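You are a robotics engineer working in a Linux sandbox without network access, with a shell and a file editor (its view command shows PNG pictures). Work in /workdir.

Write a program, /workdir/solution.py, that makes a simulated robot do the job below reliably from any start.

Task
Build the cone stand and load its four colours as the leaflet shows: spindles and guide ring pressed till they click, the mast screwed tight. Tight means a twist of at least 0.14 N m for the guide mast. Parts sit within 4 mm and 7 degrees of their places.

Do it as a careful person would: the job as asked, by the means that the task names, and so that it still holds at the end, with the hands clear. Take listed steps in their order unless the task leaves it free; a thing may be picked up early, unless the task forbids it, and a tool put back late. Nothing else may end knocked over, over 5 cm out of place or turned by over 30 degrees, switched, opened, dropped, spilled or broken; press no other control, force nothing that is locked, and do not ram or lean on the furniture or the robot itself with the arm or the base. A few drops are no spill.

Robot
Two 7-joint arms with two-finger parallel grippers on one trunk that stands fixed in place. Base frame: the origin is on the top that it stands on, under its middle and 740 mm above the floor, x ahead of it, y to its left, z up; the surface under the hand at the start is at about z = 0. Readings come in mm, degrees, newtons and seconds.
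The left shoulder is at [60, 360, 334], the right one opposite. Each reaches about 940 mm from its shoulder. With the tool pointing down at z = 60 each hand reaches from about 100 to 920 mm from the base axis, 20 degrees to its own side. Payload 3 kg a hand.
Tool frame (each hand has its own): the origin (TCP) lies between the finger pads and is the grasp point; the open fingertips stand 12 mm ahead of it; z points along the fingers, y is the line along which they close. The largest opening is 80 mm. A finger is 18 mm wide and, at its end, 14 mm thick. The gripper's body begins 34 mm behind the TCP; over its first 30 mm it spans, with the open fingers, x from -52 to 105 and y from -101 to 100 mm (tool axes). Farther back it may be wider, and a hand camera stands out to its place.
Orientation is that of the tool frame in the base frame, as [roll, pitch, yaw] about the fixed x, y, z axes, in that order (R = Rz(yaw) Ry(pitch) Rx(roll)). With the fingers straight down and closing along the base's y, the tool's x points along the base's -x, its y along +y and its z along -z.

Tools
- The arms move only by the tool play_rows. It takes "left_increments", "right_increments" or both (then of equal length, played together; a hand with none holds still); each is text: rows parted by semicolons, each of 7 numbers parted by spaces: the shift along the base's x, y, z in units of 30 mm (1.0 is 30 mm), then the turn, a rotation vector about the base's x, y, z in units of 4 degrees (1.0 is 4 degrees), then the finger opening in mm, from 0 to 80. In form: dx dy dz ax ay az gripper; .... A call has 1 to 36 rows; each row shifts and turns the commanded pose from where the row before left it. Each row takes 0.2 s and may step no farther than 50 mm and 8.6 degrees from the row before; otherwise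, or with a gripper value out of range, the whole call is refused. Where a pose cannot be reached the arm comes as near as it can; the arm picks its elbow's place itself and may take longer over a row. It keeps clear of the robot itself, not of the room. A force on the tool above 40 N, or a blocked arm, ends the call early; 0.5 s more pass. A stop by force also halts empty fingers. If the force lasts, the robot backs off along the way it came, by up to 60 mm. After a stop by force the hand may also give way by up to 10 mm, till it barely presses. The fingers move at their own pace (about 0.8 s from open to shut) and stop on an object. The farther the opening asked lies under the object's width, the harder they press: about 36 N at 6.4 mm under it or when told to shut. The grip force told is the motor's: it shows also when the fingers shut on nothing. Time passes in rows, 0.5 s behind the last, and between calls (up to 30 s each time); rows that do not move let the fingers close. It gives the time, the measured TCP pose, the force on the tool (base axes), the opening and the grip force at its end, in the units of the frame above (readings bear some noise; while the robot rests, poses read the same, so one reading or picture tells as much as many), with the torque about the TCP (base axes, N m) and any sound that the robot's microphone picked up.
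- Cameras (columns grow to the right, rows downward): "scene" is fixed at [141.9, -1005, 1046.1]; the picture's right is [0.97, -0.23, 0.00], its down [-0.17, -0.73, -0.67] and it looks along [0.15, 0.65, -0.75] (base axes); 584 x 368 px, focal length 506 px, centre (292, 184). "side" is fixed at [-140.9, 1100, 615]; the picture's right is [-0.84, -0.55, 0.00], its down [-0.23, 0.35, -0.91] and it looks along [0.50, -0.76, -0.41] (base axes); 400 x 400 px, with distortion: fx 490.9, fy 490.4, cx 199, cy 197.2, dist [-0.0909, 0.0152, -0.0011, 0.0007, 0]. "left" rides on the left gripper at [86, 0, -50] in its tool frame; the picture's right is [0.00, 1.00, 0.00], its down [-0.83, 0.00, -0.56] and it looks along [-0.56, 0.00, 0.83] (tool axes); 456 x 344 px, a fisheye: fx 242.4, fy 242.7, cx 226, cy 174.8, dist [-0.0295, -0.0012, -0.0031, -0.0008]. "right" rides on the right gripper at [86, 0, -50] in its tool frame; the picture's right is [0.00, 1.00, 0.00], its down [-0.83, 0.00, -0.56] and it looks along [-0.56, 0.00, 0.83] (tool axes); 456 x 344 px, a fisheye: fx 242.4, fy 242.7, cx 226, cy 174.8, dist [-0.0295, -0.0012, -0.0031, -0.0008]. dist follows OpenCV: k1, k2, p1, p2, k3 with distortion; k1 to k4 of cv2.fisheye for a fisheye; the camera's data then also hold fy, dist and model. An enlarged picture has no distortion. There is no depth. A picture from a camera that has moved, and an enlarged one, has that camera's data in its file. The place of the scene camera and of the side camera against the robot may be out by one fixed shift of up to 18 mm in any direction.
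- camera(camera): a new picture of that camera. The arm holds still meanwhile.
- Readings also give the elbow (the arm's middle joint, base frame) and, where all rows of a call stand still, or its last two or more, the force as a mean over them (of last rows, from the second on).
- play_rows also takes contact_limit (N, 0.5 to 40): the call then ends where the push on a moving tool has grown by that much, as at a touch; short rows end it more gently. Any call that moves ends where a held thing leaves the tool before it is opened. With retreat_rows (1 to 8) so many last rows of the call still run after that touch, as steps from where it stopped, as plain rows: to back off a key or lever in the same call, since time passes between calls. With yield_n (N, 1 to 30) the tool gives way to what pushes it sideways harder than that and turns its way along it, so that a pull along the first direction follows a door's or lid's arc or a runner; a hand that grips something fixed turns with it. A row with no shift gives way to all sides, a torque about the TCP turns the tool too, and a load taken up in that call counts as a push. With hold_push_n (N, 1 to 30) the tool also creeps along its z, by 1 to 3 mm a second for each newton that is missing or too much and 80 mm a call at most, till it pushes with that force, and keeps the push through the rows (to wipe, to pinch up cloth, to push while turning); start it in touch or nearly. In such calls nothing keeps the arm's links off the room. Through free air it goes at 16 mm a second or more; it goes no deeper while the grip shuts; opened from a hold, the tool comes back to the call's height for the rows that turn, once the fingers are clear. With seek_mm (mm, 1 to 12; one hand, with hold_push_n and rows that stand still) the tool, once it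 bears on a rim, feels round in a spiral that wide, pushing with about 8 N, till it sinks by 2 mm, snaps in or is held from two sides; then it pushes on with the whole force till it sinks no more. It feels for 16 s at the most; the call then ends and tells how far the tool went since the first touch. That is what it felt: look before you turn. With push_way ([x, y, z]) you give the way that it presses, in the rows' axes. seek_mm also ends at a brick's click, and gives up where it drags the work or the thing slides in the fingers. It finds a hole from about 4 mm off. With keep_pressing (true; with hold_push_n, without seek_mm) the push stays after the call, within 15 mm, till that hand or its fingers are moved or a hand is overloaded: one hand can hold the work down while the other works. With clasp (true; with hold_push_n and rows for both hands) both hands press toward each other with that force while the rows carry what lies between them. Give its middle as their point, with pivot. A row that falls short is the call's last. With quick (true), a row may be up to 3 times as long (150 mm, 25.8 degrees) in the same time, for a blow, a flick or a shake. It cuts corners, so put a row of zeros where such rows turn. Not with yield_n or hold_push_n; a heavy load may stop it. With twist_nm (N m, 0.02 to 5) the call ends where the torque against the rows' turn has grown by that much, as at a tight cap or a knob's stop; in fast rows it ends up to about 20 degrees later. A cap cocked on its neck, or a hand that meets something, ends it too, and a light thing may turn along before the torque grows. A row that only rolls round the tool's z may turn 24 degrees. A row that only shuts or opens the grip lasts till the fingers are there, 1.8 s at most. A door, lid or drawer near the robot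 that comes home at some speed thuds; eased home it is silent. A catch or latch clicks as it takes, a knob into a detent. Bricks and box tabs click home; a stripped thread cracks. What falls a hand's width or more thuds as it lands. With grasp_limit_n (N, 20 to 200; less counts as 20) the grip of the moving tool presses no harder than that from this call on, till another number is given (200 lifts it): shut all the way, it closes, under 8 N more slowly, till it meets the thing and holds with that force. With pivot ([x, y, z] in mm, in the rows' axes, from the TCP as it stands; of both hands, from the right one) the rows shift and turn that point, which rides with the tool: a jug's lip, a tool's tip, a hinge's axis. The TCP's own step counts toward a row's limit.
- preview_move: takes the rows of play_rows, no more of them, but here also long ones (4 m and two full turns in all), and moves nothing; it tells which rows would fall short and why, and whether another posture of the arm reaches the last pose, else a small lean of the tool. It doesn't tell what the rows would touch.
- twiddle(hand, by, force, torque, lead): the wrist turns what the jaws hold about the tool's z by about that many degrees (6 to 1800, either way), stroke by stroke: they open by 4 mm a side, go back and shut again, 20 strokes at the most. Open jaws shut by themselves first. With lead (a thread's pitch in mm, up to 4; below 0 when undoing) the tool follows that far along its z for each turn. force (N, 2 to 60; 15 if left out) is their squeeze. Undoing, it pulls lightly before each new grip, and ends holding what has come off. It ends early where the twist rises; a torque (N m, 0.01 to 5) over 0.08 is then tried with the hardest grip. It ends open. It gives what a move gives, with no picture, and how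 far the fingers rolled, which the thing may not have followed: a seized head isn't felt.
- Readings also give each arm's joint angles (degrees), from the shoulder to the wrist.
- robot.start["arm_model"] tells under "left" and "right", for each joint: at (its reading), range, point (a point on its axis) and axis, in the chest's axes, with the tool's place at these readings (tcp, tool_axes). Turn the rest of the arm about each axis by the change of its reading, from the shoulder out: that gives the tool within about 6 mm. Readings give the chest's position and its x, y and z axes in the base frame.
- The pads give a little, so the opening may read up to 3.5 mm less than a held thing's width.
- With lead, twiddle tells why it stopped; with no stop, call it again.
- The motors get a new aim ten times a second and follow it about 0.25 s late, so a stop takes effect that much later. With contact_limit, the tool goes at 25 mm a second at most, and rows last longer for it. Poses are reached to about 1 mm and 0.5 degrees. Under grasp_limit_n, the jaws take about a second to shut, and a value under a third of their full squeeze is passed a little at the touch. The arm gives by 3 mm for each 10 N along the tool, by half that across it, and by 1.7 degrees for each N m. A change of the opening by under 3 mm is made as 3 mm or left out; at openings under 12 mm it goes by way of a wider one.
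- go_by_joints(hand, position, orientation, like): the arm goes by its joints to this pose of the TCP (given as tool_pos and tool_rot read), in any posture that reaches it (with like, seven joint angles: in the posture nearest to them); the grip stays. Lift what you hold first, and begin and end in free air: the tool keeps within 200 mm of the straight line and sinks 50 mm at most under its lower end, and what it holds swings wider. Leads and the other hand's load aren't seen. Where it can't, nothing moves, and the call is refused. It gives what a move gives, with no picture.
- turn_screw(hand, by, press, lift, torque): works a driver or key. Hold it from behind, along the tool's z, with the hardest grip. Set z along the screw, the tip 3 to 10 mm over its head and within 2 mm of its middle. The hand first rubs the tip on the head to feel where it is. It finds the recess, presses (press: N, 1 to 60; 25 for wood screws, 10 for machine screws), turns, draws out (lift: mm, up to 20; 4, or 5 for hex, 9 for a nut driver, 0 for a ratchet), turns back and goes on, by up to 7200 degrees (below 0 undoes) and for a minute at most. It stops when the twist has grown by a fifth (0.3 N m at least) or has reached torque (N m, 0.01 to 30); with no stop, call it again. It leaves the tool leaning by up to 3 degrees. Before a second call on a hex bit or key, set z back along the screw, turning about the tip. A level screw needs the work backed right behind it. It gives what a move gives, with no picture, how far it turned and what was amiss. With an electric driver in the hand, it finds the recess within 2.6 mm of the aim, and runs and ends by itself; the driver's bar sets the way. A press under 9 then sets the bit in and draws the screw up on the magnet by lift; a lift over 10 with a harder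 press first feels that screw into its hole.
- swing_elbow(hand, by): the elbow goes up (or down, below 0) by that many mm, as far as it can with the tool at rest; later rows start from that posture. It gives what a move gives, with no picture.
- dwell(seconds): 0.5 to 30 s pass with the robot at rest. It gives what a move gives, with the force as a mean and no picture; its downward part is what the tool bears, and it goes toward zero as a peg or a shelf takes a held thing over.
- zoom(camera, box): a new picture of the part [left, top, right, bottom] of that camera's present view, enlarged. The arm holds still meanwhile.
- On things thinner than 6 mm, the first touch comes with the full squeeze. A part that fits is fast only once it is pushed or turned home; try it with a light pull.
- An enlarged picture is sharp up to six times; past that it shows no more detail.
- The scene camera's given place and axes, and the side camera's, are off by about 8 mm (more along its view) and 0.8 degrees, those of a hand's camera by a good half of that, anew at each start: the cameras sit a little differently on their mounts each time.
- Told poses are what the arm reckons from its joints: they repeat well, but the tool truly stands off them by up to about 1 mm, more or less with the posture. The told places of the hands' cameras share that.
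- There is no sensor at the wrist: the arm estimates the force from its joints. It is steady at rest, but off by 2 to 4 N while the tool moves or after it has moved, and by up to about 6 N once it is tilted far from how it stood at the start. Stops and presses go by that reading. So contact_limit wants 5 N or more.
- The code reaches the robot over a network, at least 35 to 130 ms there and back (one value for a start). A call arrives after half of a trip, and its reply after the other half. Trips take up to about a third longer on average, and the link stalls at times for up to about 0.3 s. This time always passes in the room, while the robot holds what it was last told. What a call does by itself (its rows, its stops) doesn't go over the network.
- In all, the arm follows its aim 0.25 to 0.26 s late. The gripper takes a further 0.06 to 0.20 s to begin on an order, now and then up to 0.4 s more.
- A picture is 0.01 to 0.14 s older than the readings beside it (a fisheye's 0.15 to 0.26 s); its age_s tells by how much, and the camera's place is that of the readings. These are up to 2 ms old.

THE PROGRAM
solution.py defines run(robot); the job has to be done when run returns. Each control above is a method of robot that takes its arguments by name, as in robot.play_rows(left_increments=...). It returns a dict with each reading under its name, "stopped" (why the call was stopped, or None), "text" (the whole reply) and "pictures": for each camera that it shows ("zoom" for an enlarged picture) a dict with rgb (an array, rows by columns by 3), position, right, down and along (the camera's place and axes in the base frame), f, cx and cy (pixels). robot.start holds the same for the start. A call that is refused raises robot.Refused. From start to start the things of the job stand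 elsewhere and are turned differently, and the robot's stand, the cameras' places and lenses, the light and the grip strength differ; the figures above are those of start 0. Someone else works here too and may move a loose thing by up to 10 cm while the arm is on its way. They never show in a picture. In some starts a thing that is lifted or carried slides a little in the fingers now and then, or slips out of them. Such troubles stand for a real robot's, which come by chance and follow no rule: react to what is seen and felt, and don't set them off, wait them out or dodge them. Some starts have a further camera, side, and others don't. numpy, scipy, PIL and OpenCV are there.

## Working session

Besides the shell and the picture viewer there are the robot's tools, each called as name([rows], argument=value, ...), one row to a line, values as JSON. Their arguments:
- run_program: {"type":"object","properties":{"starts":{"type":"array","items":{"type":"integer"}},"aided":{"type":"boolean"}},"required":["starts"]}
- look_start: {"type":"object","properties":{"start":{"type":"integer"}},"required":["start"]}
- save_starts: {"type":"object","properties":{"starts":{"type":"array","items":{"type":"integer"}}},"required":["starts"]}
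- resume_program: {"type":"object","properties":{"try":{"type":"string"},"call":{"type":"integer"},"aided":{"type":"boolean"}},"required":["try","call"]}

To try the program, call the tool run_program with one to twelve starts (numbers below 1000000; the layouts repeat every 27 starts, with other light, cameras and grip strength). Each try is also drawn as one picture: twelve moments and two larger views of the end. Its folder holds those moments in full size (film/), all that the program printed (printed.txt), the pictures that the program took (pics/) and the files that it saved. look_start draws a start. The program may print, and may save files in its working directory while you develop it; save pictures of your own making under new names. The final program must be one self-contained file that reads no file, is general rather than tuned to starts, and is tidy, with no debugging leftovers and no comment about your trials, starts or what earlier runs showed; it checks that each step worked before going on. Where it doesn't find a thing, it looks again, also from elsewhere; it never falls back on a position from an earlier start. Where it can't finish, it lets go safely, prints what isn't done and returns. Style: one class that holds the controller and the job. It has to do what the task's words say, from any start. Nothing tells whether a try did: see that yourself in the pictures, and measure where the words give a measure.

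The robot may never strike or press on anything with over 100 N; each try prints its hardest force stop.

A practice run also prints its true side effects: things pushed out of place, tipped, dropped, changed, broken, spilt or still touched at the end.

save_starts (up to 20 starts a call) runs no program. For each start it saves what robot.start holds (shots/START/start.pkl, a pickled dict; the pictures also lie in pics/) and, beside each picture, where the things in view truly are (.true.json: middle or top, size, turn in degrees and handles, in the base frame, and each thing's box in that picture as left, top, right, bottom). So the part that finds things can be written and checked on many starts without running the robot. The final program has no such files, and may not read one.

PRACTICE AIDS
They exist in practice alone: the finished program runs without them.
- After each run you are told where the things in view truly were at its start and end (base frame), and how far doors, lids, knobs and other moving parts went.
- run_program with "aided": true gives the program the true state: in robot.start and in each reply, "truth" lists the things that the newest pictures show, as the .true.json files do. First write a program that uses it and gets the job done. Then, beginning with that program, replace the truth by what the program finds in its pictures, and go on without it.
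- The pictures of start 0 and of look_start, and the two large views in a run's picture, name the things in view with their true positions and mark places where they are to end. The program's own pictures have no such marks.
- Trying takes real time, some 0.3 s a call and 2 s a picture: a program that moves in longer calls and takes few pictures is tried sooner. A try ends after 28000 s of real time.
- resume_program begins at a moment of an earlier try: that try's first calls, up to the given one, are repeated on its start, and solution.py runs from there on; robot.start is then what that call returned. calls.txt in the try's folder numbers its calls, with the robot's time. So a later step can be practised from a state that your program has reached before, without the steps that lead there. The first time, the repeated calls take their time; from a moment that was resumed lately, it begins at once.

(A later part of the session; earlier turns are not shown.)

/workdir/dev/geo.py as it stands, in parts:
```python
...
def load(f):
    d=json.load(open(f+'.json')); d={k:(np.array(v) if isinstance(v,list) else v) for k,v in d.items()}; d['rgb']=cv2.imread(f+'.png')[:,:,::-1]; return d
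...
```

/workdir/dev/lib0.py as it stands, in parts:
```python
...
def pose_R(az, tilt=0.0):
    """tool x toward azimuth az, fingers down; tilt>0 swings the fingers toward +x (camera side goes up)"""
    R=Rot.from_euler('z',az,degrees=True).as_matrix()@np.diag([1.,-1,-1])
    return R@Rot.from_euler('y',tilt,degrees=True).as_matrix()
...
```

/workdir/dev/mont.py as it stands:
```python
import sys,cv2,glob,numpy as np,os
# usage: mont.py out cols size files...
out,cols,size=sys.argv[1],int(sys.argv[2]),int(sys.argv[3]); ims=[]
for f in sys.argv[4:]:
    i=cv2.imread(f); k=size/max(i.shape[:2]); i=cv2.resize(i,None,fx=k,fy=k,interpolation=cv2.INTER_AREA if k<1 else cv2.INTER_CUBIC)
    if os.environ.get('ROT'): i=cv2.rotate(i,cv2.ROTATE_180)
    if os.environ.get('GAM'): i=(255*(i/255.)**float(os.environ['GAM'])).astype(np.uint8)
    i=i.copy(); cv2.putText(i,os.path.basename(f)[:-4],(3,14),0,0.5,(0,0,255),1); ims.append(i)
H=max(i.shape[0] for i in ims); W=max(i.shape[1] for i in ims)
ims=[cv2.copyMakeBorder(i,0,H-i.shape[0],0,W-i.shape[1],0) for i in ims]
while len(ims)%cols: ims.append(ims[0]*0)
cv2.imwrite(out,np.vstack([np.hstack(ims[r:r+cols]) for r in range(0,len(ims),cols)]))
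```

View /workdir/dev/a.png

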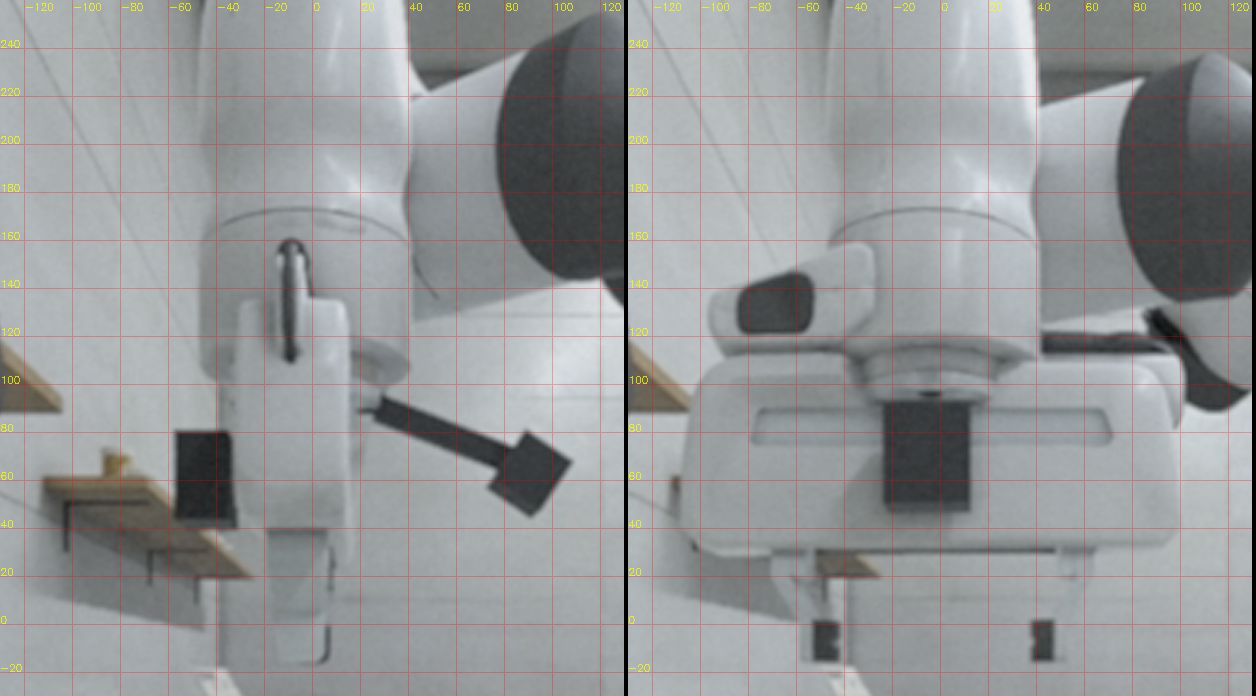

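View /workdir/dev/b.png

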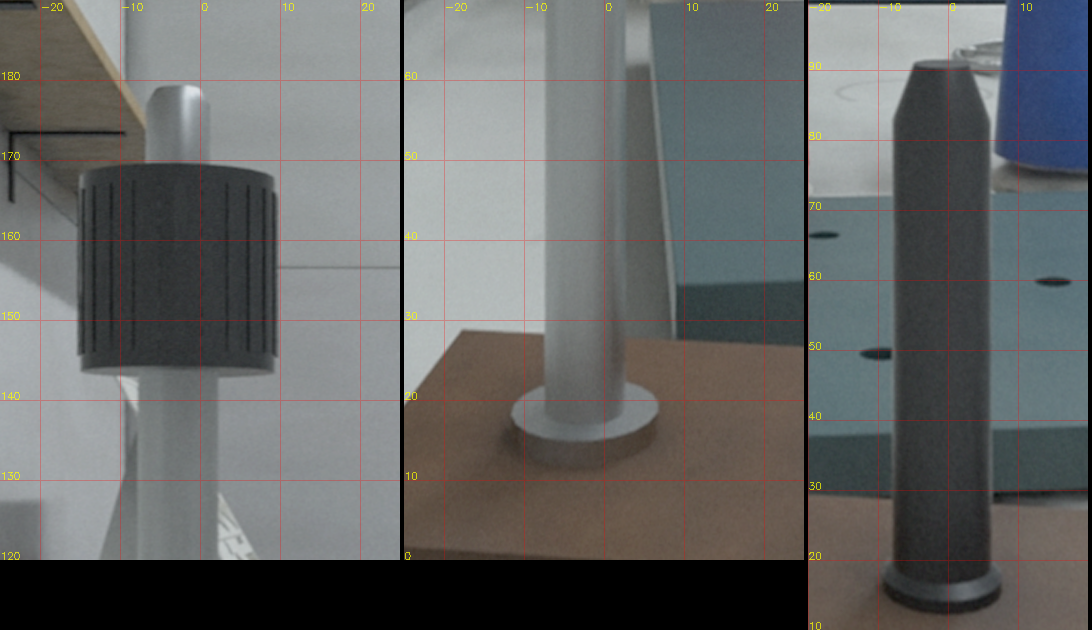

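```bash
cd /workdir; cat > dev/kin.py <<'E'
import numpy as np
from scipy.spatial.transform import Rotation as Rot
def skew(a): return np.array([[0,-a[2],a[1]],[a[2],0,-a[0]],[-a[1],a[0],0]])
class Kin:
    def __init__(s,m,chest):
        s.at=np.array(m['at']); s.rng=np.array(m['range']); s.pt=np.array(m['point'])+chest
        s.ax=np.array(m['axis']); s.ax/=np.linalg.norm(s.ax,axis=1)[:,None]
        s.tcp=np.array(m['tcp'])+chest; s.R0=Rot.from_matrix(np.array(m['tool_axes']).T).as_matrix()
        s.K=[skew(a) for a in s.ax]; s.K2=[k@k for k in s.K]
    def fk(s,q):
        R=np.eye(3); t=np.zeros(3); P=[];A=[]
        for i,d in enumerate(np.radians(q-s.at)):
            P.append(R@s.pt[i]+t); A.append(R@s.ax[i])
            Ri=np.eye(3)+np.sin(d)*s.K[i]+(1-np.cos(d))*s.K2[i]
            t=t+R@(s.pt[i]-Ri@s.pt[i]); R=R@Ri
        return R@s.tcp+t,R@s.R0,np.array(P),np.array(A)
    def ik(s,p,R,q,margin=5,it=80):
        q=np.array(q,float); lo,hi=s.rng[:,0]+margin,s.rng[:,1]-margin
        for _ in range(it):
            t,Rt,P,A=s.fk(q)
            e=np.r_[(p-t)/300,Rot.from_matrix(R@Rt.T).as_rotvec()]
            if np.linalg.norm(e)<1e-3: return q
            J=np.vstack([np.cross(A,t-P).T/300,A.T])
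            for k in range(3):
                dq=np.degrees(J.T@np.linalg.solve(J@J.T+1e-3*np.eye(6),e))
                bad=((q<=lo)&(dq<0))|((q>=hi)&(dq>0))
                if not bad.any(): break
                J[:,bad]=0
            q=np.clip(q+dq*min(1,20/np.abs(dq).max()),lo,hi)
        return None
E
cat > dev/reach.py <<'E'
import sys,pickle; sys.path.insert(0,'dev')
from kin import *
from lib0 import pose_R
d=pickle.load(open('shots/0/start.pkl','rb'))
k=Kin(d['arm_model']['left'],np.array(d['chest position']))
rng=np.random.default_rng(0); np.set_printoptions(suppress=True,precision=0,linewidth=150)
for z in (13,90):
  for r in (150,180,210,240,270,300,330,760,790,810):
    sols=[]
    for i in range(40):
        q=k.ik(np.array([60+r,360,z]),pose_R(180),rng.uniform(k.rng[:,0],k.rng[:,1])*.8,margin=3)
        if q is not None: sols.append(q)
    sols.sort(key=lambda q:abs(q[0])+abs(q[2])+abs(q[4]))
    print(z,r,len(sols),[ (q,k.fk(q)[2][3]) for q in sols[:1]])
for tilt in (-10,-20,10,20,30):
  for r in (150,180,210,240,270,300,800,820,840):
    q=k.ik(np.array([60+r,360,13]),pose_R(180,tilt),k.at,margin=3)
    print(tilt,r,q)
E
python3 dev/reach.py
```

```text
13 150 17 [(array([  18.,   18.,   -5.,  166.,  160.,    5., -147.]), array([230., 314., 609.]))]
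13 180 27 [(array([  12.,   19.,   -1.,  162.,  159.,    1., -148.]), array([239., 325., 605.]))]
13 210 21 [(array([  17.,   20.,   -0.,  160.,  137.,    0., -120.]), array([236., 307., 604.]))]
13 240 26 [(array([  13.,   20.,    5.,  159.,  122.,   -2., -104.]), array([240., 312., 602.]))]
13 270 21 [(array([-13.,  19.,  24., 170.,  45., -11., -35.]), array([238., 367., 608.]))]
13 300 20 [(array([ -1.,  18.,   5., 169.,  14.,  -6., -10.]), array([234., 357., 611.]))]
13 330 24 [(array([  1.,  19.,   1., 164.,   7.,  -3.,  -6.]), array([239., 356., 608.]))]
13 760 21 [(array([-1., 64.,  1., 64., -1., 51.,  0.]), array([381., 362., 396.]))]
13 790 28 [(array([-1., 75.,  2., 44., -2., 61.,  1.]), array([387., 362., 336.]))]
13 810 0 []
90 150 8 [(array([  66.,   -5.,  -57.,  170.,  161.,  -13., -152.]), array([130., 372., 653.]))]
90 180 5 [(array([  97.,  -14.,  -80.,  170.,  131.,  -18., -115.]), array([149., 410., 645.]))]
90 210 7 [(array([ -44.,    7.,   51.,  160.,  161.,  -17., -155.]), array([169., 377., 641.]))]
90 240 5 [(array([ -33.,   10.,   39.,  154.,  161.,  -19., -156.]), array([187., 380., 634.]))]
90 270 22 [(array([  26.,   13.,  -32.,  149., -161.,  -21., -203.]), array([205., 337., 626.]))]
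90 300 22 [(array([-65., -13.,  79., 170.,  48.,  18., -32.]), array([109., 273., 645.]))]
90 330 26 [(array([-13.,  -2.,  14., 168.,   2.,  13.,  -1.]), array([134., 357., 652.]))]
90 760 21 [(array([ 2., 56., -4., 68.,  4., 56., -2.]), array([368., 352., 444.]))]
90 790 26 [(array([ 3., 65., -6., 51.,  6., 64., -2.]), array([381., 352., 393.]))]
90 810 0 []
-10 150 None
-10 180 None
-10 210 None
-10 240 None
-10 270 None
-10 300 [-23.  26.  28. 171.  27. -27. -24.]
-10 800 [-0. 68.  0. 60. -0. 42.  0.]
-10 820 [-0. 76.  0. 46. -0. 49.  0.]
-10 840 None
-20 150 None
-20 180 None
-20 210 None
-20 240 None
-20 270 None
-20 300 None
-20 800 [-0. 64.  0. 72. -0. 24.  0.]
-20 820 [-0. 69.  0. 63. -0. 28.  0.]
-20 840 [-0. 75.  0. 51. -0. 34.  0.]
10 150 [  8.  18.  16. 171. 108.  -1. -85.]
10 180 None
10 210 [ 40.  16. -19. 171.  72.   9. -51.]
10 240 [-20.  14.   7. 171. -42.   6.  29.]
10 270 [ -0.  14.   0. 169.  -0.   7.   0.]
10 300 [ -0.  16.   0. 164.  -0.  10.   0.]
10 800 None
10 820 None
10 840 None
20 150 None
20 180 [-81.  28.  54. 171. -71.  33.  46.]
20 210 [-38.  14.  26. 171. -34.  19.  23.]
20 240 [ -0.  13.   0. 168.  -0.  19.   0.]
20 270 [ -0.  15.   0. 163.  -0.  22.   0.]
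20 300 [ -0.  17.   0. 158.  -0.  25.   0.]
20 800 None
20 820 None
20 840 None
30 150 [-79.  29.  54. 171. -60.  40.  40.]
30 180 None
30 210 [ -0.  14.   0. 166.  -0.  30.   0.]
30 240 [ -0.  16.   0. 161.  -0.  33.   0.]
30 270 [ -0.  18.   0. 156.  -0.  36.   0.]
30 300 [ -0.  20.   0. 151.  -0.  39.   0.]
30 800 None
30 820 None
30 840 None/workdir/dev/kin.py:29: RuntimeWarning: divide by zero encountered in scalar divide
  q=np.clip(q+dq*min(1,20/np.abs(dq).max()),lo,hi)
```

```bash
cd /workdir; (cat dev/kin.py; cat <<'E'
import cv2, pickle
np.set_printoptions(suppress=True,precision=1,linewidth=200)
def pose_R(az, tilt=0.0):
    R=Rot.from_euler('z',az,degrees=True).as_matrix()@np.diag([1.,-1,-1])
    return R@Rot.from_euler('y',tilt,degrees=True).as_matrix()
def proj(pic,P):
    q=(P-pic['position'])@np.array([pic['right'],pic['down'],pic['along']]).T
    if pic.get('model')=='fisheye':
        r=np.hypot(q[:,0],q[:,1]); th=np.arctan2(r,q[:,2]); k=pic['dist']
        td=th*(1+k[0]*th**2+k[1]*th**4+k[2]*th**6+k[3]*th**8)
        return np.c_[pic['cx']+pic['f']*td*q[:,0]/r,pic['cy']+pic['fy']*td*q[:,1]/r]
    return np.c_[pic['cx']+pic['f']*q[:,0]/q[:,2],pic['cy']+pic['f']*q[:,1]/q[:,2]]
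STD=('t:','left_','right_','chest','left joints','right joints')
class B:
    def __init__(s,robot):
        s.r=robot; s.last=dict(robot.start); s.w={h:min(80,s.last[h+'_width']) for h in ('left','right')}
        if 'arm_model' in robot.start: s.k={h:Kin(robot.start['arm_model'][h],np.array(robot.start['chest position'])) for h in ('left','right')}
    def call(s,name,h,tag='',**kw):
        r=getattr(s.r,name)(**kw)
        s.last.update({k:v for k,v in r.items() if k!='pictures'})
        ex=[l for l in r['text'].split('\n') if not l.startswith(STD)]
        print(tag or name,h[0],'t',s.last['t'],s.pos(h),s.last[h+'_tool_rot'],'F',s.last[h+'_contact_force'],'T',s.last[h+'_wrist_torque'],'w',s.last[h+'_width'],s.last[h+'_grasp_force'],'J',np.round(s.last[h+'_joint angles']).astype(int),' | '.join(ex))
        return r
    def pos(s,h): return np.array(s.last[h+'_tool_pos'],float)
    def R(s,h): return Rot.from_euler('xyz',s.last[h+'_tool_rot'],degrees=True).as_matrix()
    def rows(s,h,rows,tag='',**kw):
        return s.call('play_rows',h,tag,**{h+'_increments':';'.join(' '.join('%.5f'%x for x in list(np.array(d)/30)+list(np.array(a)/4)+[w]) for d,a,w in rows)},**kw)
    def move(s,h,p=None,R=None,w=None,v=40.,**kw):
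        p0,R0=s.pos(h),s.R(h)
        p=p0 if p is None else np.array(p,float); R=R0 if R is None else R
        if w is not None: s.w[h]=w
        d=p-p0; rv=Rot.from_matrix(R@R0.T).as_rotvec(degrees=True)
        n=int(max(1,np.ceil(np.linalg.norm(d)/v),np.ceil(np.linalg.norm(rv)/8)))
        return s.rows(h,[(d/n,rv/n,s.w[h])]*n,'mv%s'%p,**kw)
    def by(s,h,d=(0,0,0),a=(0,0,0),n=1,w=None,**kw):
        if w is not None: s.w[h]=w
        return s.rows(h,[(np.array(d)/n,np.array(a)/n,s.w[h])]*n,'by%s%s'%(d,a),**kw)
    def joints(s,h,q):
        p,R,_,_=s.k[h].fk(np.array(q,float))
        return s.call('go_by_joints',h,hand=h,position=p.tolist(),orientation=Rot.from_matrix(R).as_euler('xyz',degrees=True).tolist(),like=list(map(float,q)))
    def goj(s,h,p,R):
        sg=1 if h=='right' else -1
        phi=np.degrees(np.arctan2(p[1]+360*sg,p[0]-60))*sg
        az=np.degrees(np.arctan2(R[1,0],R[0,0]))*sg
        j7=(phi+180-az+209+16)%360-209-16
        q=s.k[h].ik(np.array(p,float),R,[phi,20,0,110,0,50,np.clip(j7,-200,110)],margin=2)
        return s.call('go_by_joints',h,hand=h,position=list(map(float,p)),orientation=Rot.from_matrix(R).as_euler('xyz',degrees=True).tolist(),like=list(map(float,q)))
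    def zoom_at(s,cam,P,half):
        pic=s.r.camera(camera=cam)['pictures'][cam]
        u=proj(pic,np.array([P],float))[0]
        H,W=pic['rgb'].shape[:2]
        return s.r.zoom(camera=cam,box=[int(max(0,u[0]-half)),int(max(0,u[1]-half)),int(min(W,u[0]+half)),int(min(H,u[1]+half))])
E
) > dev/lib0.py
cat dev/lib0.py > solution.py; cat >> solution.py <<'E'
def run(robot):
    b=B(robot); R='right'; L='left'
    b.move(R,[440,-100,330])
    b.move(L,[460,400,330])
    b.move(L,[400,330,330],pose_R(180,-30))
    robot.camera(camera=L)
    b.move(R,[430,-200,330],pose_R(180,-30))
    robot.camera(camera=R)
    b.joints(L,[0,0,-75,110,0,70,0])
    b.move(R,[400,0,300],pose_R(0+185,20))
    b.zoom_at(R,[363,11,15],100)
    b.move(R,[457,178,260],pose_R(185))
    b.by(R); b.by(R)
    b.move(R,[457,178,200],pose_R(185),w=44)
    b.by(R)
    b.by(R,(0.3,0,0)); b.by(R,(0.3,0,0)); b.by(R,(0,0.3,0)); b.by(R,(0,0.3,0)); b.by(R,(0,0,0),(0.3,0,0));
    b.move(R,[457,178,200],pose_R(185))
    b.move(R,[457,178,200],pose_R(185))
    b.move(R,[457,178,158],pose_R(185),v=15)
    b.by(R,w=0)
    b.by(R,(0,0,30),n=4)
    b.move(R,[363,11,185],pose_R(185),v=25)
    b.move(R,[363,11,170],pose_R(185),v=10)
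    b.move(R,[363,11,170],pose_R(185),v=10)
    b.zoom_at(R,[363,11,20],30)
    b.zoom_at('scene',[363,11,20],25)
    b.zoom_at('side',[363,11,20],25)
E
```

```text
(no output)
```

run_program(starts=[0], aided=true)

```text
start 0: the program ran to its end; ended at 30 s after 34 calls; force stops 0; side effects: cones mast is still touched; picture: runs/005_start0/film.png
truly, at the start (base frame, mm): cone stand base middle [363.0, 11.0, 8.0], turned -85.0 degrees; felt pad middle [164.0, 253.0, 5.0], turned -68.0 degrees; red embroidery cone middle [445.0, -143.0, 50.0], turned -72.0 degrees; felt pad middle [298.0, 392.0, 5.0], turned -55.0 degrees; yellow embroidery cone middle [241.0, -270.0, 50.0], turned -78.0 degrees; felt pad middle [371.0, 291.0, 5.0], turned -83.0 degrees; green embroidery cone middle [464.0, -266.0, 50.0], turned -76.0 degrees; felt pad middle [487.0, 374.0, 5.0], turned -116.0 degrees; blue embroidery cone middle [329.0, -158.0, 50.0], turned -102.0 degrees; cone spindle middle [259.0, 206.0, 52.0], turned -98.0 degrees; cone spindle middle [309.0, 199.0, 52.0], turned -98.0 degrees; cone spindle middle [358.0, 192.0, 52.0], turned -98.0 degrees; cone spindle middle [408.0, 185.0, 52.0], turned -98.0 degrees; guide mast middle [457.0, 178.0, 95.0], turned -98.0 degrees; guide ring middle [270.0, -436.0, 13.0], turned -107.0 degrees; cone stand leaflet middle [636.0, -91.0, 133.0], turned -96.0 degrees
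truly, at the end (base frame, mm): cone stand base middle [363.0, 11.0, 8.0], turned -85.0 degrees; felt pad middle [164.0, 253.0, 5.0], turned -68.0 degrees; red embroidery cone middle [445.0, -143.0, 50.0], turned -72.0 degrees; felt pad middle [298.0, 392.0, 5.0], turned -55.0 degrees; yellow embroidery cone middle [241.0, -270.0, 50.0], turned -78.0 degrees; felt pad middle [371.0, 291.0, 5.0], turned -83.0 degrees; green embroidery cone middle [464.0, -266.0, 50.0], turned -76.0 degrees; felt pad middle [487.0, 374.0, 5.0], turned -116.0 degrees; blue embroidery cone middle [329.0, -158.0, 50.0], turned -102.0 degrees; cone spindle middle [259.0, 206.0, 52.0], turned -98.0 degrees; cone spindle middle [309.0, 199.0, 52.0], turned -98.0 degrees; cone spindle middle [358.0, 192.0, 52.0], turned -98.0 degrees; cone spindle middle [408.0, 185.0, 52.0], turned -98.0 degrees; guide mast middle [364.0, 12.0, 108.0], turned -98.0 degrees; guide ring middle [270.0, -436.0, 13.0], turned -107.0 degrees; spindle block middle [358.0, 192.0, 10.0], turned -98.0 degrees
t 15.0 [457.1 177.6 260.4] [-179.8, 0.0, -175.0] F [-2.0, 0.0, -4.1] T [0.06, -0.14, 0.03] w 80.0 0.0 J [ 71  26 -21  95  10  61  42] 
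mv[457. 178. 200.] r t 16.0 [457.2 178.3 199.7] [179.9, 0.0, -175.0] F [-0.3, 0.7, -0.6] T [-0.08, 0.02, 0.33] w 43.9 0.0 J [ 70  30 -19  98  12  54  41] 
by(0, 0, 0)(0, 0, 0) r t 16.8 [457.1 178.2 200. ] [179.9, 0.1, -174.9] F [-0.3, 0.8, -0.6] T [-0.07, 0.03, 0.32] w 43.9 0.1 J [ 70  30 -19  98  12  54  41] 
by(0.3, 0, 0)(0, 0, 0) r t 17.5 [457.1 178.2 200. ] [179.9, 0.1, -174.9] F [-0.2, 0.6, -0.5] T [-0.07, 0.03, 0.31] w 43.9 0.0 J [ 70  30 -19  98  12  54  41] 
by(0.3, 0, 0)(0, 0, 0) r t 18.3 [457.1 178.2 199.9] [179.9, 0.1, -174.9] F [-0.3, 0.5, -0.4] T [-0.06, 0.02, 0.32] w 43.9 0.1 J [ 70  30 -19  98  12  54  41] 
by(0, 0.3, 0)(0, 0, 0) r t 19.1 [457.1 178.2 200. ] [179.9, 0.1, -174.9] F [-0.4, 0.5, -0.6] T [-0.06, 0.02, 0.33] w 43.9 0.1 J [ 70  30 -19  98  12  54  41] 
by(0, 0.3, 0)(0, 0, 0) r t 19.9 [457.1 178.2 200. ] [179.9, 0.1, -174.9] F [-0.2, 0.7, -0.6] T [-0.08, 0.04, 0.32] w 43.9 0.1 J [ 70  30 -19  98  12  54  41] 
by(0, 0, 0)(0.3, 0, 0) r t 20.6 [457.1 178.2 200. ] [179.9, 0.1, -174.9] F [-0.2, 0.6, -0.7] T [-0.06, 0.04, 0.32] w 43.9 0.0 J [ 70  30 -19  98  12  54  41] 
mv[457. 178. 200.] r t 21.4 [457.1 178.2 200. ] [179.9, 0.1, -174.9] F [-0.2, 0.7, -0.8] T [-0.08, 0.03, 0.33] w 43.9 0.1 J [ 70  30 -19  98  12  54  41] 
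mv[457. 178. 200.] r t 22.2 [457.1 178.2 200. ] [179.9, 0.1, -174.9] F [-0.5, 0.5, -0.5] T [-0.06, 0.01, 0.32] w 43.9 0.1 J [ 70  30 -19  98  12  54  41] 
mv[457. 178. 158.] r t 23.4 [457.3 177.8 157.6] [180.0, 0.0, -175.4] F [-0.3, 1.8, -0.8] T [-0.08, -0.08, 0.27] w 43.9 0.0 J [ 69  34 -18  99  13  49  41] 
by(0, 0, 0)(0, 0, 0) r t 24.6 [457.3 177.7 157.7] [179.9, 0.0, -175.4] F [-0.7, 1.7, -1.0] T [-0.06, -0.1, 0.27] w 23.5 36.3 J [ 69  34 -18  99  13  49  41] 
by(0, 0, 30)(0, 0, 0) r t 25.9 [457.2 177.9 187.7] [180.0, 0.0, -175.4] F [-1.2, 1.0, -3.7] T [-0.01, -0.05, -0.11] w 23.5 36.4 J [ 71  31 -20  98  13  53  41] 
mv[363.  11. 185.] r t 28.2 [362.8  10.4 185.4] [179.8, -0.2, -174.9] F [-0.9, 1.3, -1.8] T [-0.19, -0.2, -0.02] w 23.5 36.2 J [ 74   2 -23 141   2  37  44] 
mv[363.  11. 170.] r t 29.2 [362.1  10.6 169.7] [-180.0, 0.2, -174.9] F [-1.8, 1.4, -2.1] T [-0.25, -0.17, 0.22] w 23.5 36.0 J [ 74   4 -22 141   2  35  44] 
mv[363.  11. 170.] r t 30.0 [363.5  11.6 170.6] [179.9, 0.2, -174.9] F [-1.7, 0.7, -2.3] T [-0.13, -0.16, 0.18] w 23.5 36.3 J [ 74   4 -22 141   2  35  44]
```

```bash
cd /workdir; head -12 runs/005_start0/printed.txt; P=runs/005_start0/pics; GAM=0.7 python3 dev/mont.py dev/a.png 3 500 $(ls $P/*.png | grep -v 000_ | head -2) $P/*zoom.png
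```

```text
mv[ 440. -100.  330.] r t 1.4 [ 440.4 -100.4  329.5] [-180.0, 0.2, -180.0] F [-0.3, 1.8, -3.0] T [-0.1, 0.04, 0.08] w 80.0 0.0 J [ 59 -16 -24 135  -8  60  40] 
mv[460. 400. 330.] l t 2.9 [459.9 399.9 330. ] [-179.9, 0.1, -179.9] F [1.9, -1.8, -2.4] T [0.32, 0.16, 0.16] w 80.0 0.2 J [ -3 -25  -3 145  -1  60  -5] 
mv[400. 330. 330.] l t 4.5 [400.2 329.7 329.7] [179.8, 29.7, -179.9] F [1.7, -2.0, -1.5] T [0.31, 0.07, 0.06] w 80.0 0.0 J [ -9 -57  20 174  24  34 -10] 
mv[ 430. -200.  330.] r t 5.9 [ 429.1 -199.9  330.2] [179.8, 30.2, 179.9] F [0.1, 3.4, -2.6] T [-0.32, -0.02, -0.28] w 80.0 0.0 J [ 41 -38 -16 162 -42  34  56] 
go_by_joints l t 9.6 [204.8 900.6 389.7] [-179.9, 0.1, -104.9] F [0.9, -1.7, -0.9] T [0.48, 0.19, -0.13] w 80.0 0.0 J [ -4   0 -71 110   0  70   0] 
mv[400.   0. 300.] r t 11.7 [399.3   0.1 299.8] [-180.0, -20.2, -175.0] F [-1.2, -0.3, -3.6] T [0.05, 0.08, 0.37] w 80.0 0.1 J [ 65   2 -23 119  13  76  32] 
mv[457. 178. 260.] r t 13.4 [457.3 177.6 260.5] [-179.6, -0.1, -175.0] F [-1.9, 0.4, -3.9] T [-0.01, -0.14, 0.04] w 80.0 0.1 J [ 71  26 -21  95  10  61  42] 
by(0, 0, 0)(0, 0, 0) r t 14.2 [457.1 177.6 260.4] [-179.8, 0.0, -175.0] F [-1.8, 0.1, -4.3] T [0.05, -0.11, 0.05] w 80.0 0.1 J [ 71  26 -21  95  10  61  42] 
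by(0, 0, 0)(0, 0, 0) r t 15.0 [457.1 177.6 260.4] [-179.8, 0.0, -175.0] F [-2.0, 0.0, -4.1] T [0.06, -0.14, 0.03] w 80.0 0.0 J [ 71  26 -21  95  10  61  42] 
mv[457. 178. 200.] r t 16.0 [457.2 178.3 199.7] [179.9, 0.0, -175.0] F [-0.3, 0.7, -0.6] T [-0.08, 0.02, 0.33] w 43.9 0.0 J [ 70  30 -19  98  12  54  41] 
by(0, 0, 0)(0, 0, 0) r t 16.8 [457.1 178.2 200. ] [179.9, 0.1, -174.9] F [-0.3, 0.8, -0.6] T [-0.07, 0.03, 0.32] w 43.9 0.1 J [ 70  30 -19  98  12  54  41] 
by(0.3, 0, 0)(0, 0, 0) r t 17.5 [457.1 178.2 200. ] [179.9, 0.1, -174.9] F [-0.2, 0.6, -0.5] T [-0.07, 0.03, 0.31] w 43.9 0.0 J [ 70  30 -19  98  12  54  41] 
```

View /workdir/dev/a.png

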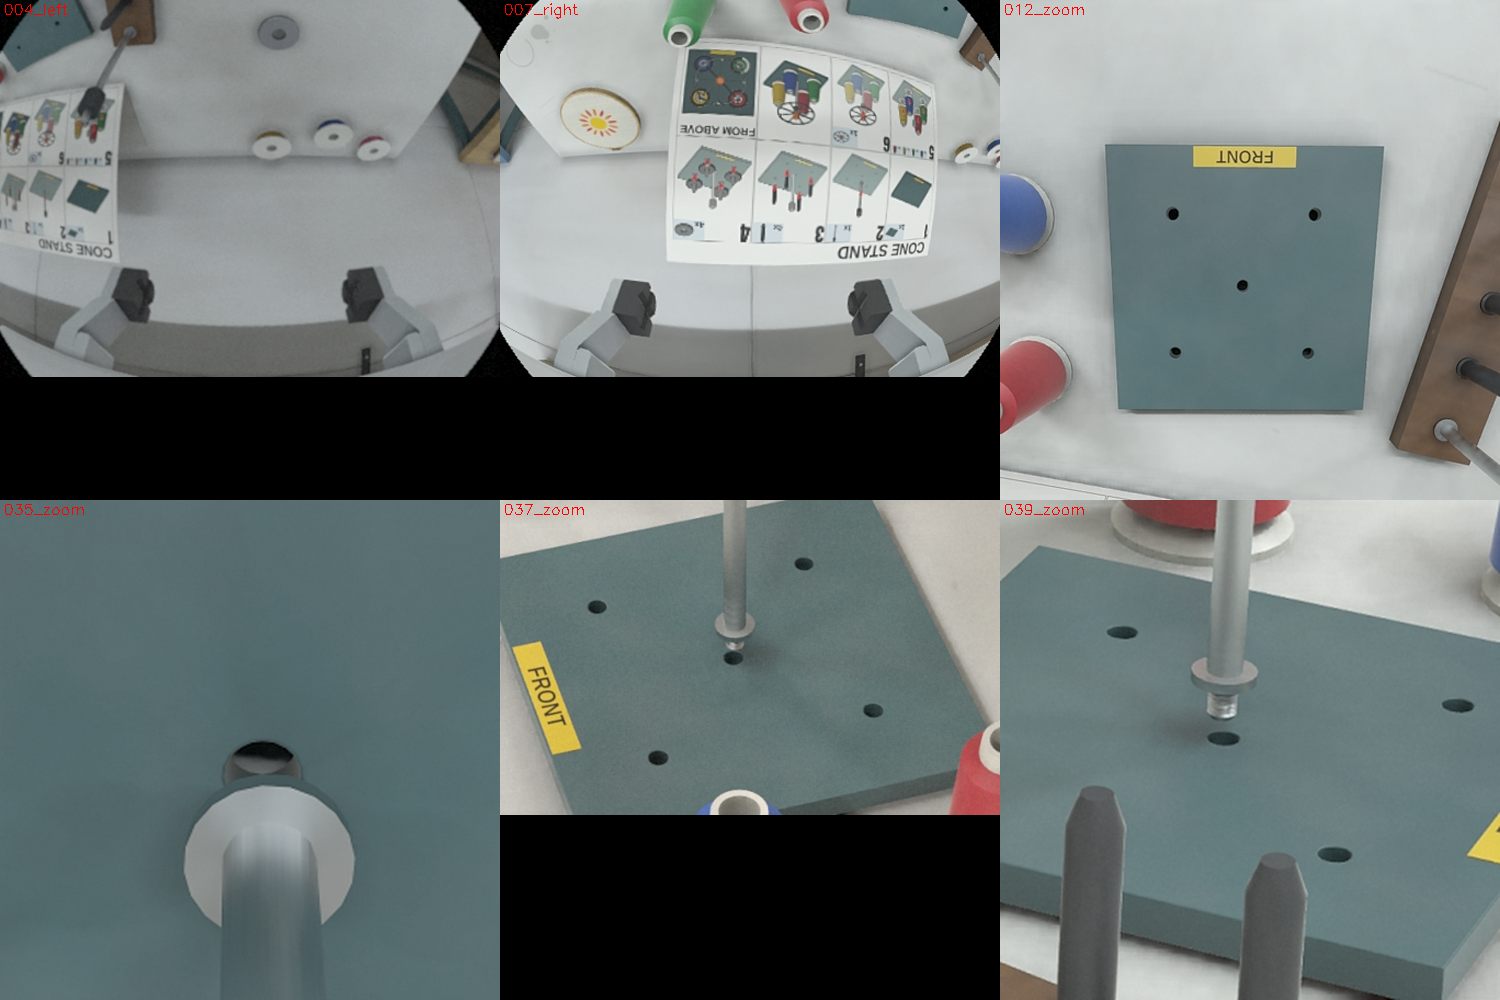

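```bash
cd /workdir; cat dev/lib0.py > solution.py; cat >> solution.py <<'E'
def tr(b,n):
    r=b.r.camera(camera='scene')
    print([(t['name'],t['centre'],t['yaw'],t['tilt']) for t in r['truth'] if any(k in t['name'] for k in n)])
def run(robot):
    R='right'
    r=robot.dwell(seconds=0.5); robot.start.update(r)
    b=B(robot); b.w[R]=0
    for i in range(5): b.by(R,(-0.3,0,0))
    b.move(R,[362.5,10.5,167],v=10)
    b.by(R,n=3)
    b.by(R,hold_push_n=8,seek_mm=4,n=5)
    tr(b,['mast','base'])
    b.call('twiddle',R,hand=R,by=720,force=15,lead=1.25,torque=0.2)
    tr(b,['mast','base'])
    b.call('twiddle',R,hand=R,by=1800,force=15,lead=1.25,torque=0.2)
    tr(b,['mast','base'])
    b.zoom_at('side',[363,11,20],25)
E
```

```text
(no output)
```

resume_program(try="005_start0", call=28, aided=true)

```text
start 0: the program ran to its end; ended at 150 s after 16 calls; force stops 0; side effects: none; picture: runs/006_start0/film.png
truly, at the start (base frame, mm): cone stand base middle [363.0, 11.0, 8.0], turned -85.0 degrees; felt pad middle [164.0, 253.0, 5.0], turned -68.0 degrees; red embroidery cone middle [445.0, -143.0, 50.0], turned -72.0 degrees; felt pad middle [298.0, 392.0, 5.0], turned -55.0 degrees; yellow embroidery cone middle [241.0, -270.0, 50.0], turned -78.0 degrees; felt pad middle [371.0, 291.0, 5.0], turned -83.0 degrees; green embroidery cone middle [464.0, -266.0, 50.0], turned -76.0 degrees; felt pad middle [487.0, 374.0, 5.0], turned -116.0 degrees; blue embroidery cone middle [329.0, -158.0, 50.0], turned -102.0 degrees; cone spindle middle [259.0, 206.0, 52.0], turned -98.0 degrees; cone spindle middle [309.0, 199.0, 52.0], turned -98.0 degrees; cone spindle middle [358.0, 192.0, 52.0], turned -98.0 degrees; cone spindle middle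 [408.0, 185.0, 52.0], turned -98.0 degrees; guide mast middle [457.0, 178.0, 95.0], turned -98.0 degrees; guide ring middle [270.0, -436.0, 13.0], turned -107.0 degrees; cone stand leaflet middle [636.0, -91.0, 133.0], turned -96.0 degrees
truly, at the end (base frame, mm): cone stand base middle [363.0, 11.0, 8.0], turned -85.0 degrees; felt pad middle [164.0, 253.0, 5.0], turned -68.0 degrees; red embroidery cone middle [445.0, -143.0, 50.0], turned -72.0 degrees; felt pad middle [298.0, 392.0, 5.0], turned -55.0 degrees; yellow embroidery cone middle [241.0, -270.0, 50.0], turned -78.0 degrees; felt pad middle [371.0, 291.0, 5.0], turned -83.0 degrees; green embroidery cone middle [464.0, -266.0, 50.0], turned -76.0 degrees; felt pad middle [487.0, 374.0, 5.0], turned -116.0 degrees; blue embroidery cone middle [329.0, -158.0, 50.0], turned -102.0 degrees; cone spindle middle [259.0, 206.0, 52.0], turned -98.0 degrees; cone spindle middle [309.0, 199.0, 52.0], turned -98.0 degrees; cone spindle middle [358.0, 192.0, 52.0], turned -98.0 degrees; cone spindle middle [408.0, 185.0, 52.0], turned -98.0 degrees; guide mast middle [363.0, 11.0, 90.0], turned -95.0 degrees; guide ring middle [270.0, -436.0, 13.0], turned -107.0 degrees; spindle block middle [358.0, 192.0, 10.0], turned -98.0 degrees
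by(-0.3, 0, 0)(0, 0, 0) r t 31.8 [363.5  11.4 170.5] [179.9, 0.2, -174.9] F [-1.9, 0.8, -2.3] T [-0.13, -0.17, 0.19] w 23.5 35.8 J [ 74   4 -22 141   2  35  44] 
by(-0.3, 0, 0)(0, 0, 0) r t 32.6 [363.5  11.4 170.5] [179.9, 0.2, -174.9] F [-1.6, 0.9, -2.5] T [-0.15, -0.14, 0.17] w 23.5 35.9 J [ 74   4 -22 141   2  35  44] 
by(-0.3, 0, 0)(0, 0, 0) r t 33.4 [363.5  11.4 170.5] [179.9, 0.2, -174.9] F [-1.8, 0.8, -2.6] T [-0.13, -0.17, 0.18] w 23.5 35.6 J [ 74   4 -22 141   2  35  44] 
by(-0.3, 0, 0)(0, 0, 0) r t 34.2 [362.4  11.6 169.9] [179.9, 0.2, -174.9] F [-0.9, 0.4, -2.9] T [-0.09, -0.11, 0.21] w 23.5 36.1 J [ 74   4 -22 141   2  35  44] 
by(-0.3, 0, 0)(0, 0, 0) r t 34.9 [362.5  11.6 169.9] [179.9, 0.2, -174.9] F [-1.0, 0.5, -3.1] T [-0.09, -0.11, 0.2] w 23.5 35.7 J [ 74   4 -22 141   2  35  44] 
mv[362.5  10.5 167. ] r t 35.7 [362.4  10.7 167.5] [179.9, 0.2, -174.9] F [-1.5, 1.5, -1.1] T [-0.16, -0.09, 0.23] w 23.5 35.9 J [ 74   4 -22 142   3  34  44] 
by(0, 0, 0)(0, 0, 0) r t 37.0 [362.4  10.6 167.2] [179.9, 0.2, -174.9] F [-1.8, 1.7, -1.1] T [-0.19, -0.11, 0.23] w 23.5 36.3 J [ 74   4 -22 142   3  34  44] 
by(0, 0, 0)(0, 0, 0) r t 42.5 [363.3  10.8 157.8] [179.9, 0.0, -174.8] F [-2.1, 1.1, -0.8] T [-0.08, -0.18, 0.17] w 23.5 36.4 J [ 73   6 -22 141   4  33  43] the right tool went since the first touch: [0.0, -0.2, 0.0] | stopped in row 5 (right hand): it sank and bears again, or is held from two sides; the commanded pose is now the measured one
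[('cone stand base', [363.0, 11.0, 8.0], -85.0, 0), ('guide mast', [363.0, 11.0, 95.0], -97.0, 0)]
twiddle r t 92.3 [363.7  10.8 154.4] [-179.7, 0.8, -175.0] F [-1.4, 2.3, -0.3] T [-0.18, -0.02, 0.11] w 37.6 0.0 J [ 43   6   8 142  -3  32  48] fingers rolled: 720.0 | strokes: 5
[('cone stand base', [363.0, 11.0, 8.0], -85.0, 0), ('guide mast', [363.0, 11.0, 93.0], -96.0, 0)]
twiddle r t 149.9 [363.9  11.2 150.6] [-179.8, 0.7, -122.7] F [-0.8, 2.5, -1.7] T [-0.09, 0.08, 0.19] w 37.6 0.1 J [ 29   7  21 142  -5  31  -3] fingers rolled: 696.0 | strokes: 6 | stopped: the twist at the wrist rose to the torque asked for
[('cone stand base', [363.0, 11.0, 8.0], -85.0, 0), ('guide mast', [363.0, 11.0, 90.0], -95.0, 0)]
```

```bash
cd /workdir; tail -7 runs/006_start0/calls.txt; cat dev/lib0.py > solution.py; cat >> solution.py <<'E'
def tr(b,n):
    r=b.r.camera(camera='scene')
    return [(t['centre'],t['yaw']) for t in r['truth'] if any(k in t['name'] for k in n)]
def run(robot):
    R='right'
    r=robot.dwell(seconds=0.5); robot.start.update(r)
    b=B(robot); b.w[R]=0
    import io,contextlib
    out=[]
    with contextlib.redirect_stdout(io.StringIO()) as f:
        b.by(R,n=3)
        for a in [-2]*4+[-4]*4+[4]*10+[8]*3+[-4]*8:
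            r=b.by(R,a=(0,0,a),n=2)
            out.append((a,b.last['right_tool_rot'][2],b.last['right_wrist_torque'][2],tr(b,['mast','base']),[l for l in r['text'].split('\n') if not l.startswith(STD)]))
    for o in out: print(o[:3],[x[1] for x in o[3]],o[4])
E
```

```text
38 42.6 s camera
39 92.3 s twiddle
40 92.3 s camera
41 149.9 s twiddle
42 149.9 s camera
43 150.0 s camera
44 150.1 s zoom
```

resume_program(try="006_start0", call=41, aided=true)

```text
start 0: the program ran to its end; ended at 183 s after 60 calls; force stops 0; side effects: cones mast is still touched; picture: runs/007_start0/film.png
truly, at the start (base frame, mm): cone stand base middle [363.0, 11.0, 8.0], turned -85.0 degrees; felt pad middle [164.0, 253.0, 5.0], turned -68.0 degrees; red embroidery cone middle [445.0, -143.0, 50.0], turned -72.0 degrees; felt pad middle [298.0, 392.0, 5.0], turned -55.0 degrees; yellow embroidery cone middle [241.0, -270.0, 50.0], turned -78.0 degrees; felt pad middle [371.0, 291.0, 5.0], turned -83.0 degrees; green embroidery cone middle [464.0, -266.0, 50.0], turned -76.0 degrees; felt pad middle [487.0, 374.0, 5.0], turned -116.0 degrees; blue embroidery cone middle [329.0, -158.0, 50.0], turned -102.0 degrees; cone spindle middle [259.0, 206.0, 52.0], turned -98.0 degrees; cone spindle middle [309.0, 199.0, 52.0], turned -98.0 degrees; cone spindle middle [358.0, 192.0, 52.0], turned -98.0 degrees; cone spindle middle [408.0, 185.0, 52.0], turned -98.0 degrees; guide mast middle [457.0, 178.0, 95.0], turned -98.0 degrees; guide ring middle [270.0, -436.0, 13.0], turned -107.0 degrees; cone stand leaflet middle [636.0, -91.0, 133.0], turned -96.0 degrees
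truly, at the end (base frame, mm): cone stand base middle [363.0, 11.0, 8.0], turned -85.0 degrees; felt pad middle [164.0, 253.0, 5.0], turned -68.0 degrees; red embroidery cone middle [445.0, -143.0, 50.0], turned -72.0 degrees; felt pad middle [298.0, 392.0, 5.0], turned -55.0 degrees; yellow embroidery cone middle [241.0, -270.0, 50.0], turned -78.0 degrees; felt pad middle [371.0, 291.0, 5.0], turned -83.0 degrees; green embroidery cone middle [464.0, -266.0, 50.0], turned -76.0 degrees; felt pad middle [487.0, 374.0, 5.0], turned -116.0 degrees; blue embroidery cone middle [329.0, -158.0, 50.0], turned -102.0 degrees; cone spindle middle [259.0, 206.0, 52.0], turned -98.0 degrees; cone spindle middle [309.0, 199.0, 52.0], turned -98.0 degrees; cone spindle middle [358.0, 192.0, 52.0], turned -98.0 degrees; cone spindle middle [408.0, 185.0, 52.0], turned -98.0 degrees; guide mast middle [363.0, 11.0, 90.0], turned -68.0 degrees; guide ring middle [270.0, -436.0, 13.0], turned -107.0 degrees; spindle block middle [358.0, 192.0, 10.0], turned -98.0 degrees
(-2, -124.2, 0.48) [-85.0, -96.0] []
(-2, -125.9, 0.63) [-85.0, -98.0] []
(-2, -127.7, 0.69) [-85.0, -98.0] []
(-2, -130.0, 0.71) [-85.0, -98.0] []
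(-4, -134.1, 0.6) [-85.0, -98.0] []
(-4, -138.4, 0.47) [-85.0, -97.0] []
(-4, -142.2, 0.57) [-85.0, -98.0] []
(-4, -145.8, 0.73) [-85.0, -98.0] []
(4, -143.1, 0.09) [-85.0, -95.0] []
(4, -139.2, 0.12) [-85.0, -92.0] []
(4, -135.2, 0.08) [-85.0, -88.0] []
(4, -131.0, 0.08) [-85.0, -84.0] []
(4, -126.9, 0.02) [-85.0, -80.0] []
(4, -122.8, 0.19) [-85.0, -76.0] []
(4, -118.8, 0.24) [-85.0, -72.0] []
(4, -115.0, 0.2) [-85.0, -68.0] []
(4, -110.9, 0.07) [-85.0, -64.0] []
(4, -106.7, 0.25) [-85.0, -60.0] []
(8, -98.8, 0.23) [-85.0, -52.0] []
(8, -90.8, 0.33) [-85.0, -44.0] []
(8, -82.5, 0.19) [-85.0, -36.0] []
(-4, -86.3, 0.05) [-85.0, -39.0] []
(-4, -90.6, 0.15) [-85.0, -44.0] []
(-4, -94.9, 0.16) [-85.0, -48.0] []
(-4, -98.7, 0.3) [-85.0, -52.0] []
(-4, -102.7, 0.25) [-85.0, -56.0] []
(-4, -106.8, 0.19) [-85.0, -60.0] []
(-4, -110.6, 0.23) [-85.0, -64.0] []
(-4, -114.8, 0.24) [-85.0, -68.0] []
```

```bash
cd /workdir; python3 - <<'E'
import pickle
d=pickle.load(open('shots/0/start.pkl','rb'))
open('dev/am.py','w').write('AM=%r\n'%d['arm_model'])
E
cat dev/lib0.py dev/am.py > solution.py; cat >> solution.py <<'E'
import io,contextlib
def tr(b,n):
    r=b.r.camera(camera='scene')
    return [(t['centre'],t['yaw'],t['tilt']) for t in r['truth'] if any(k in t['name'] for k in n)]
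def quiet(): return contextlib.redirect_stdout(io.StringIO())
def run(robot):
    R='right'
    r=robot.dwell(seconds=0.5); robot.start.update(r); robot.start['arm_model']=AM
    b=B(robot); b.w[R]=38
    with quiet(): b.by(R,(0,0,70),n=3)
    c,s=np.cos(np.radians(5)),np.sin(np.radians(5))
    H=[np.array([363+c*x-s*y,11+s*x+c*y]) for x,y in ((50,50),(50,-50),(-50,-50),(-50,50))]
    for S,h,off in zip([(408,185),(358,192),(309,199),(259,206)],H,[(0,0),(1.5,0),(0,2.5),(-3,-1)]):
        with quiet():
            b.move(R,[*S,260],pose_R(185),w=34)
            b.move(R,[*S,120],pose_R(185))
            b.move(R,[*S,70],pose_R(185),v=15)
        b.by(R,w=0)
        with quiet():
            b.move(R,[*S,260],pose_R(185),v=25)
            b.move(R,[*h,260],pose_R(185),v=25)
            b.move(R,[*h,100],pose_R(185),v=25)
            b.move(R,[*(h+off),79],pose_R(185),v=7)
            b.zoom_at(R,[*h,20],30)
            b.zoom_at('side',[*h,20],25)
        b.by(R,hold_push_n=25,seek_mm=4,n=5)
        with quiet():
            b.by(R,w=34)
            b.by(R,(0,0,190),n=7)
    print(tr(b,['spindle','base']))
E
```

```text
(no output)
```

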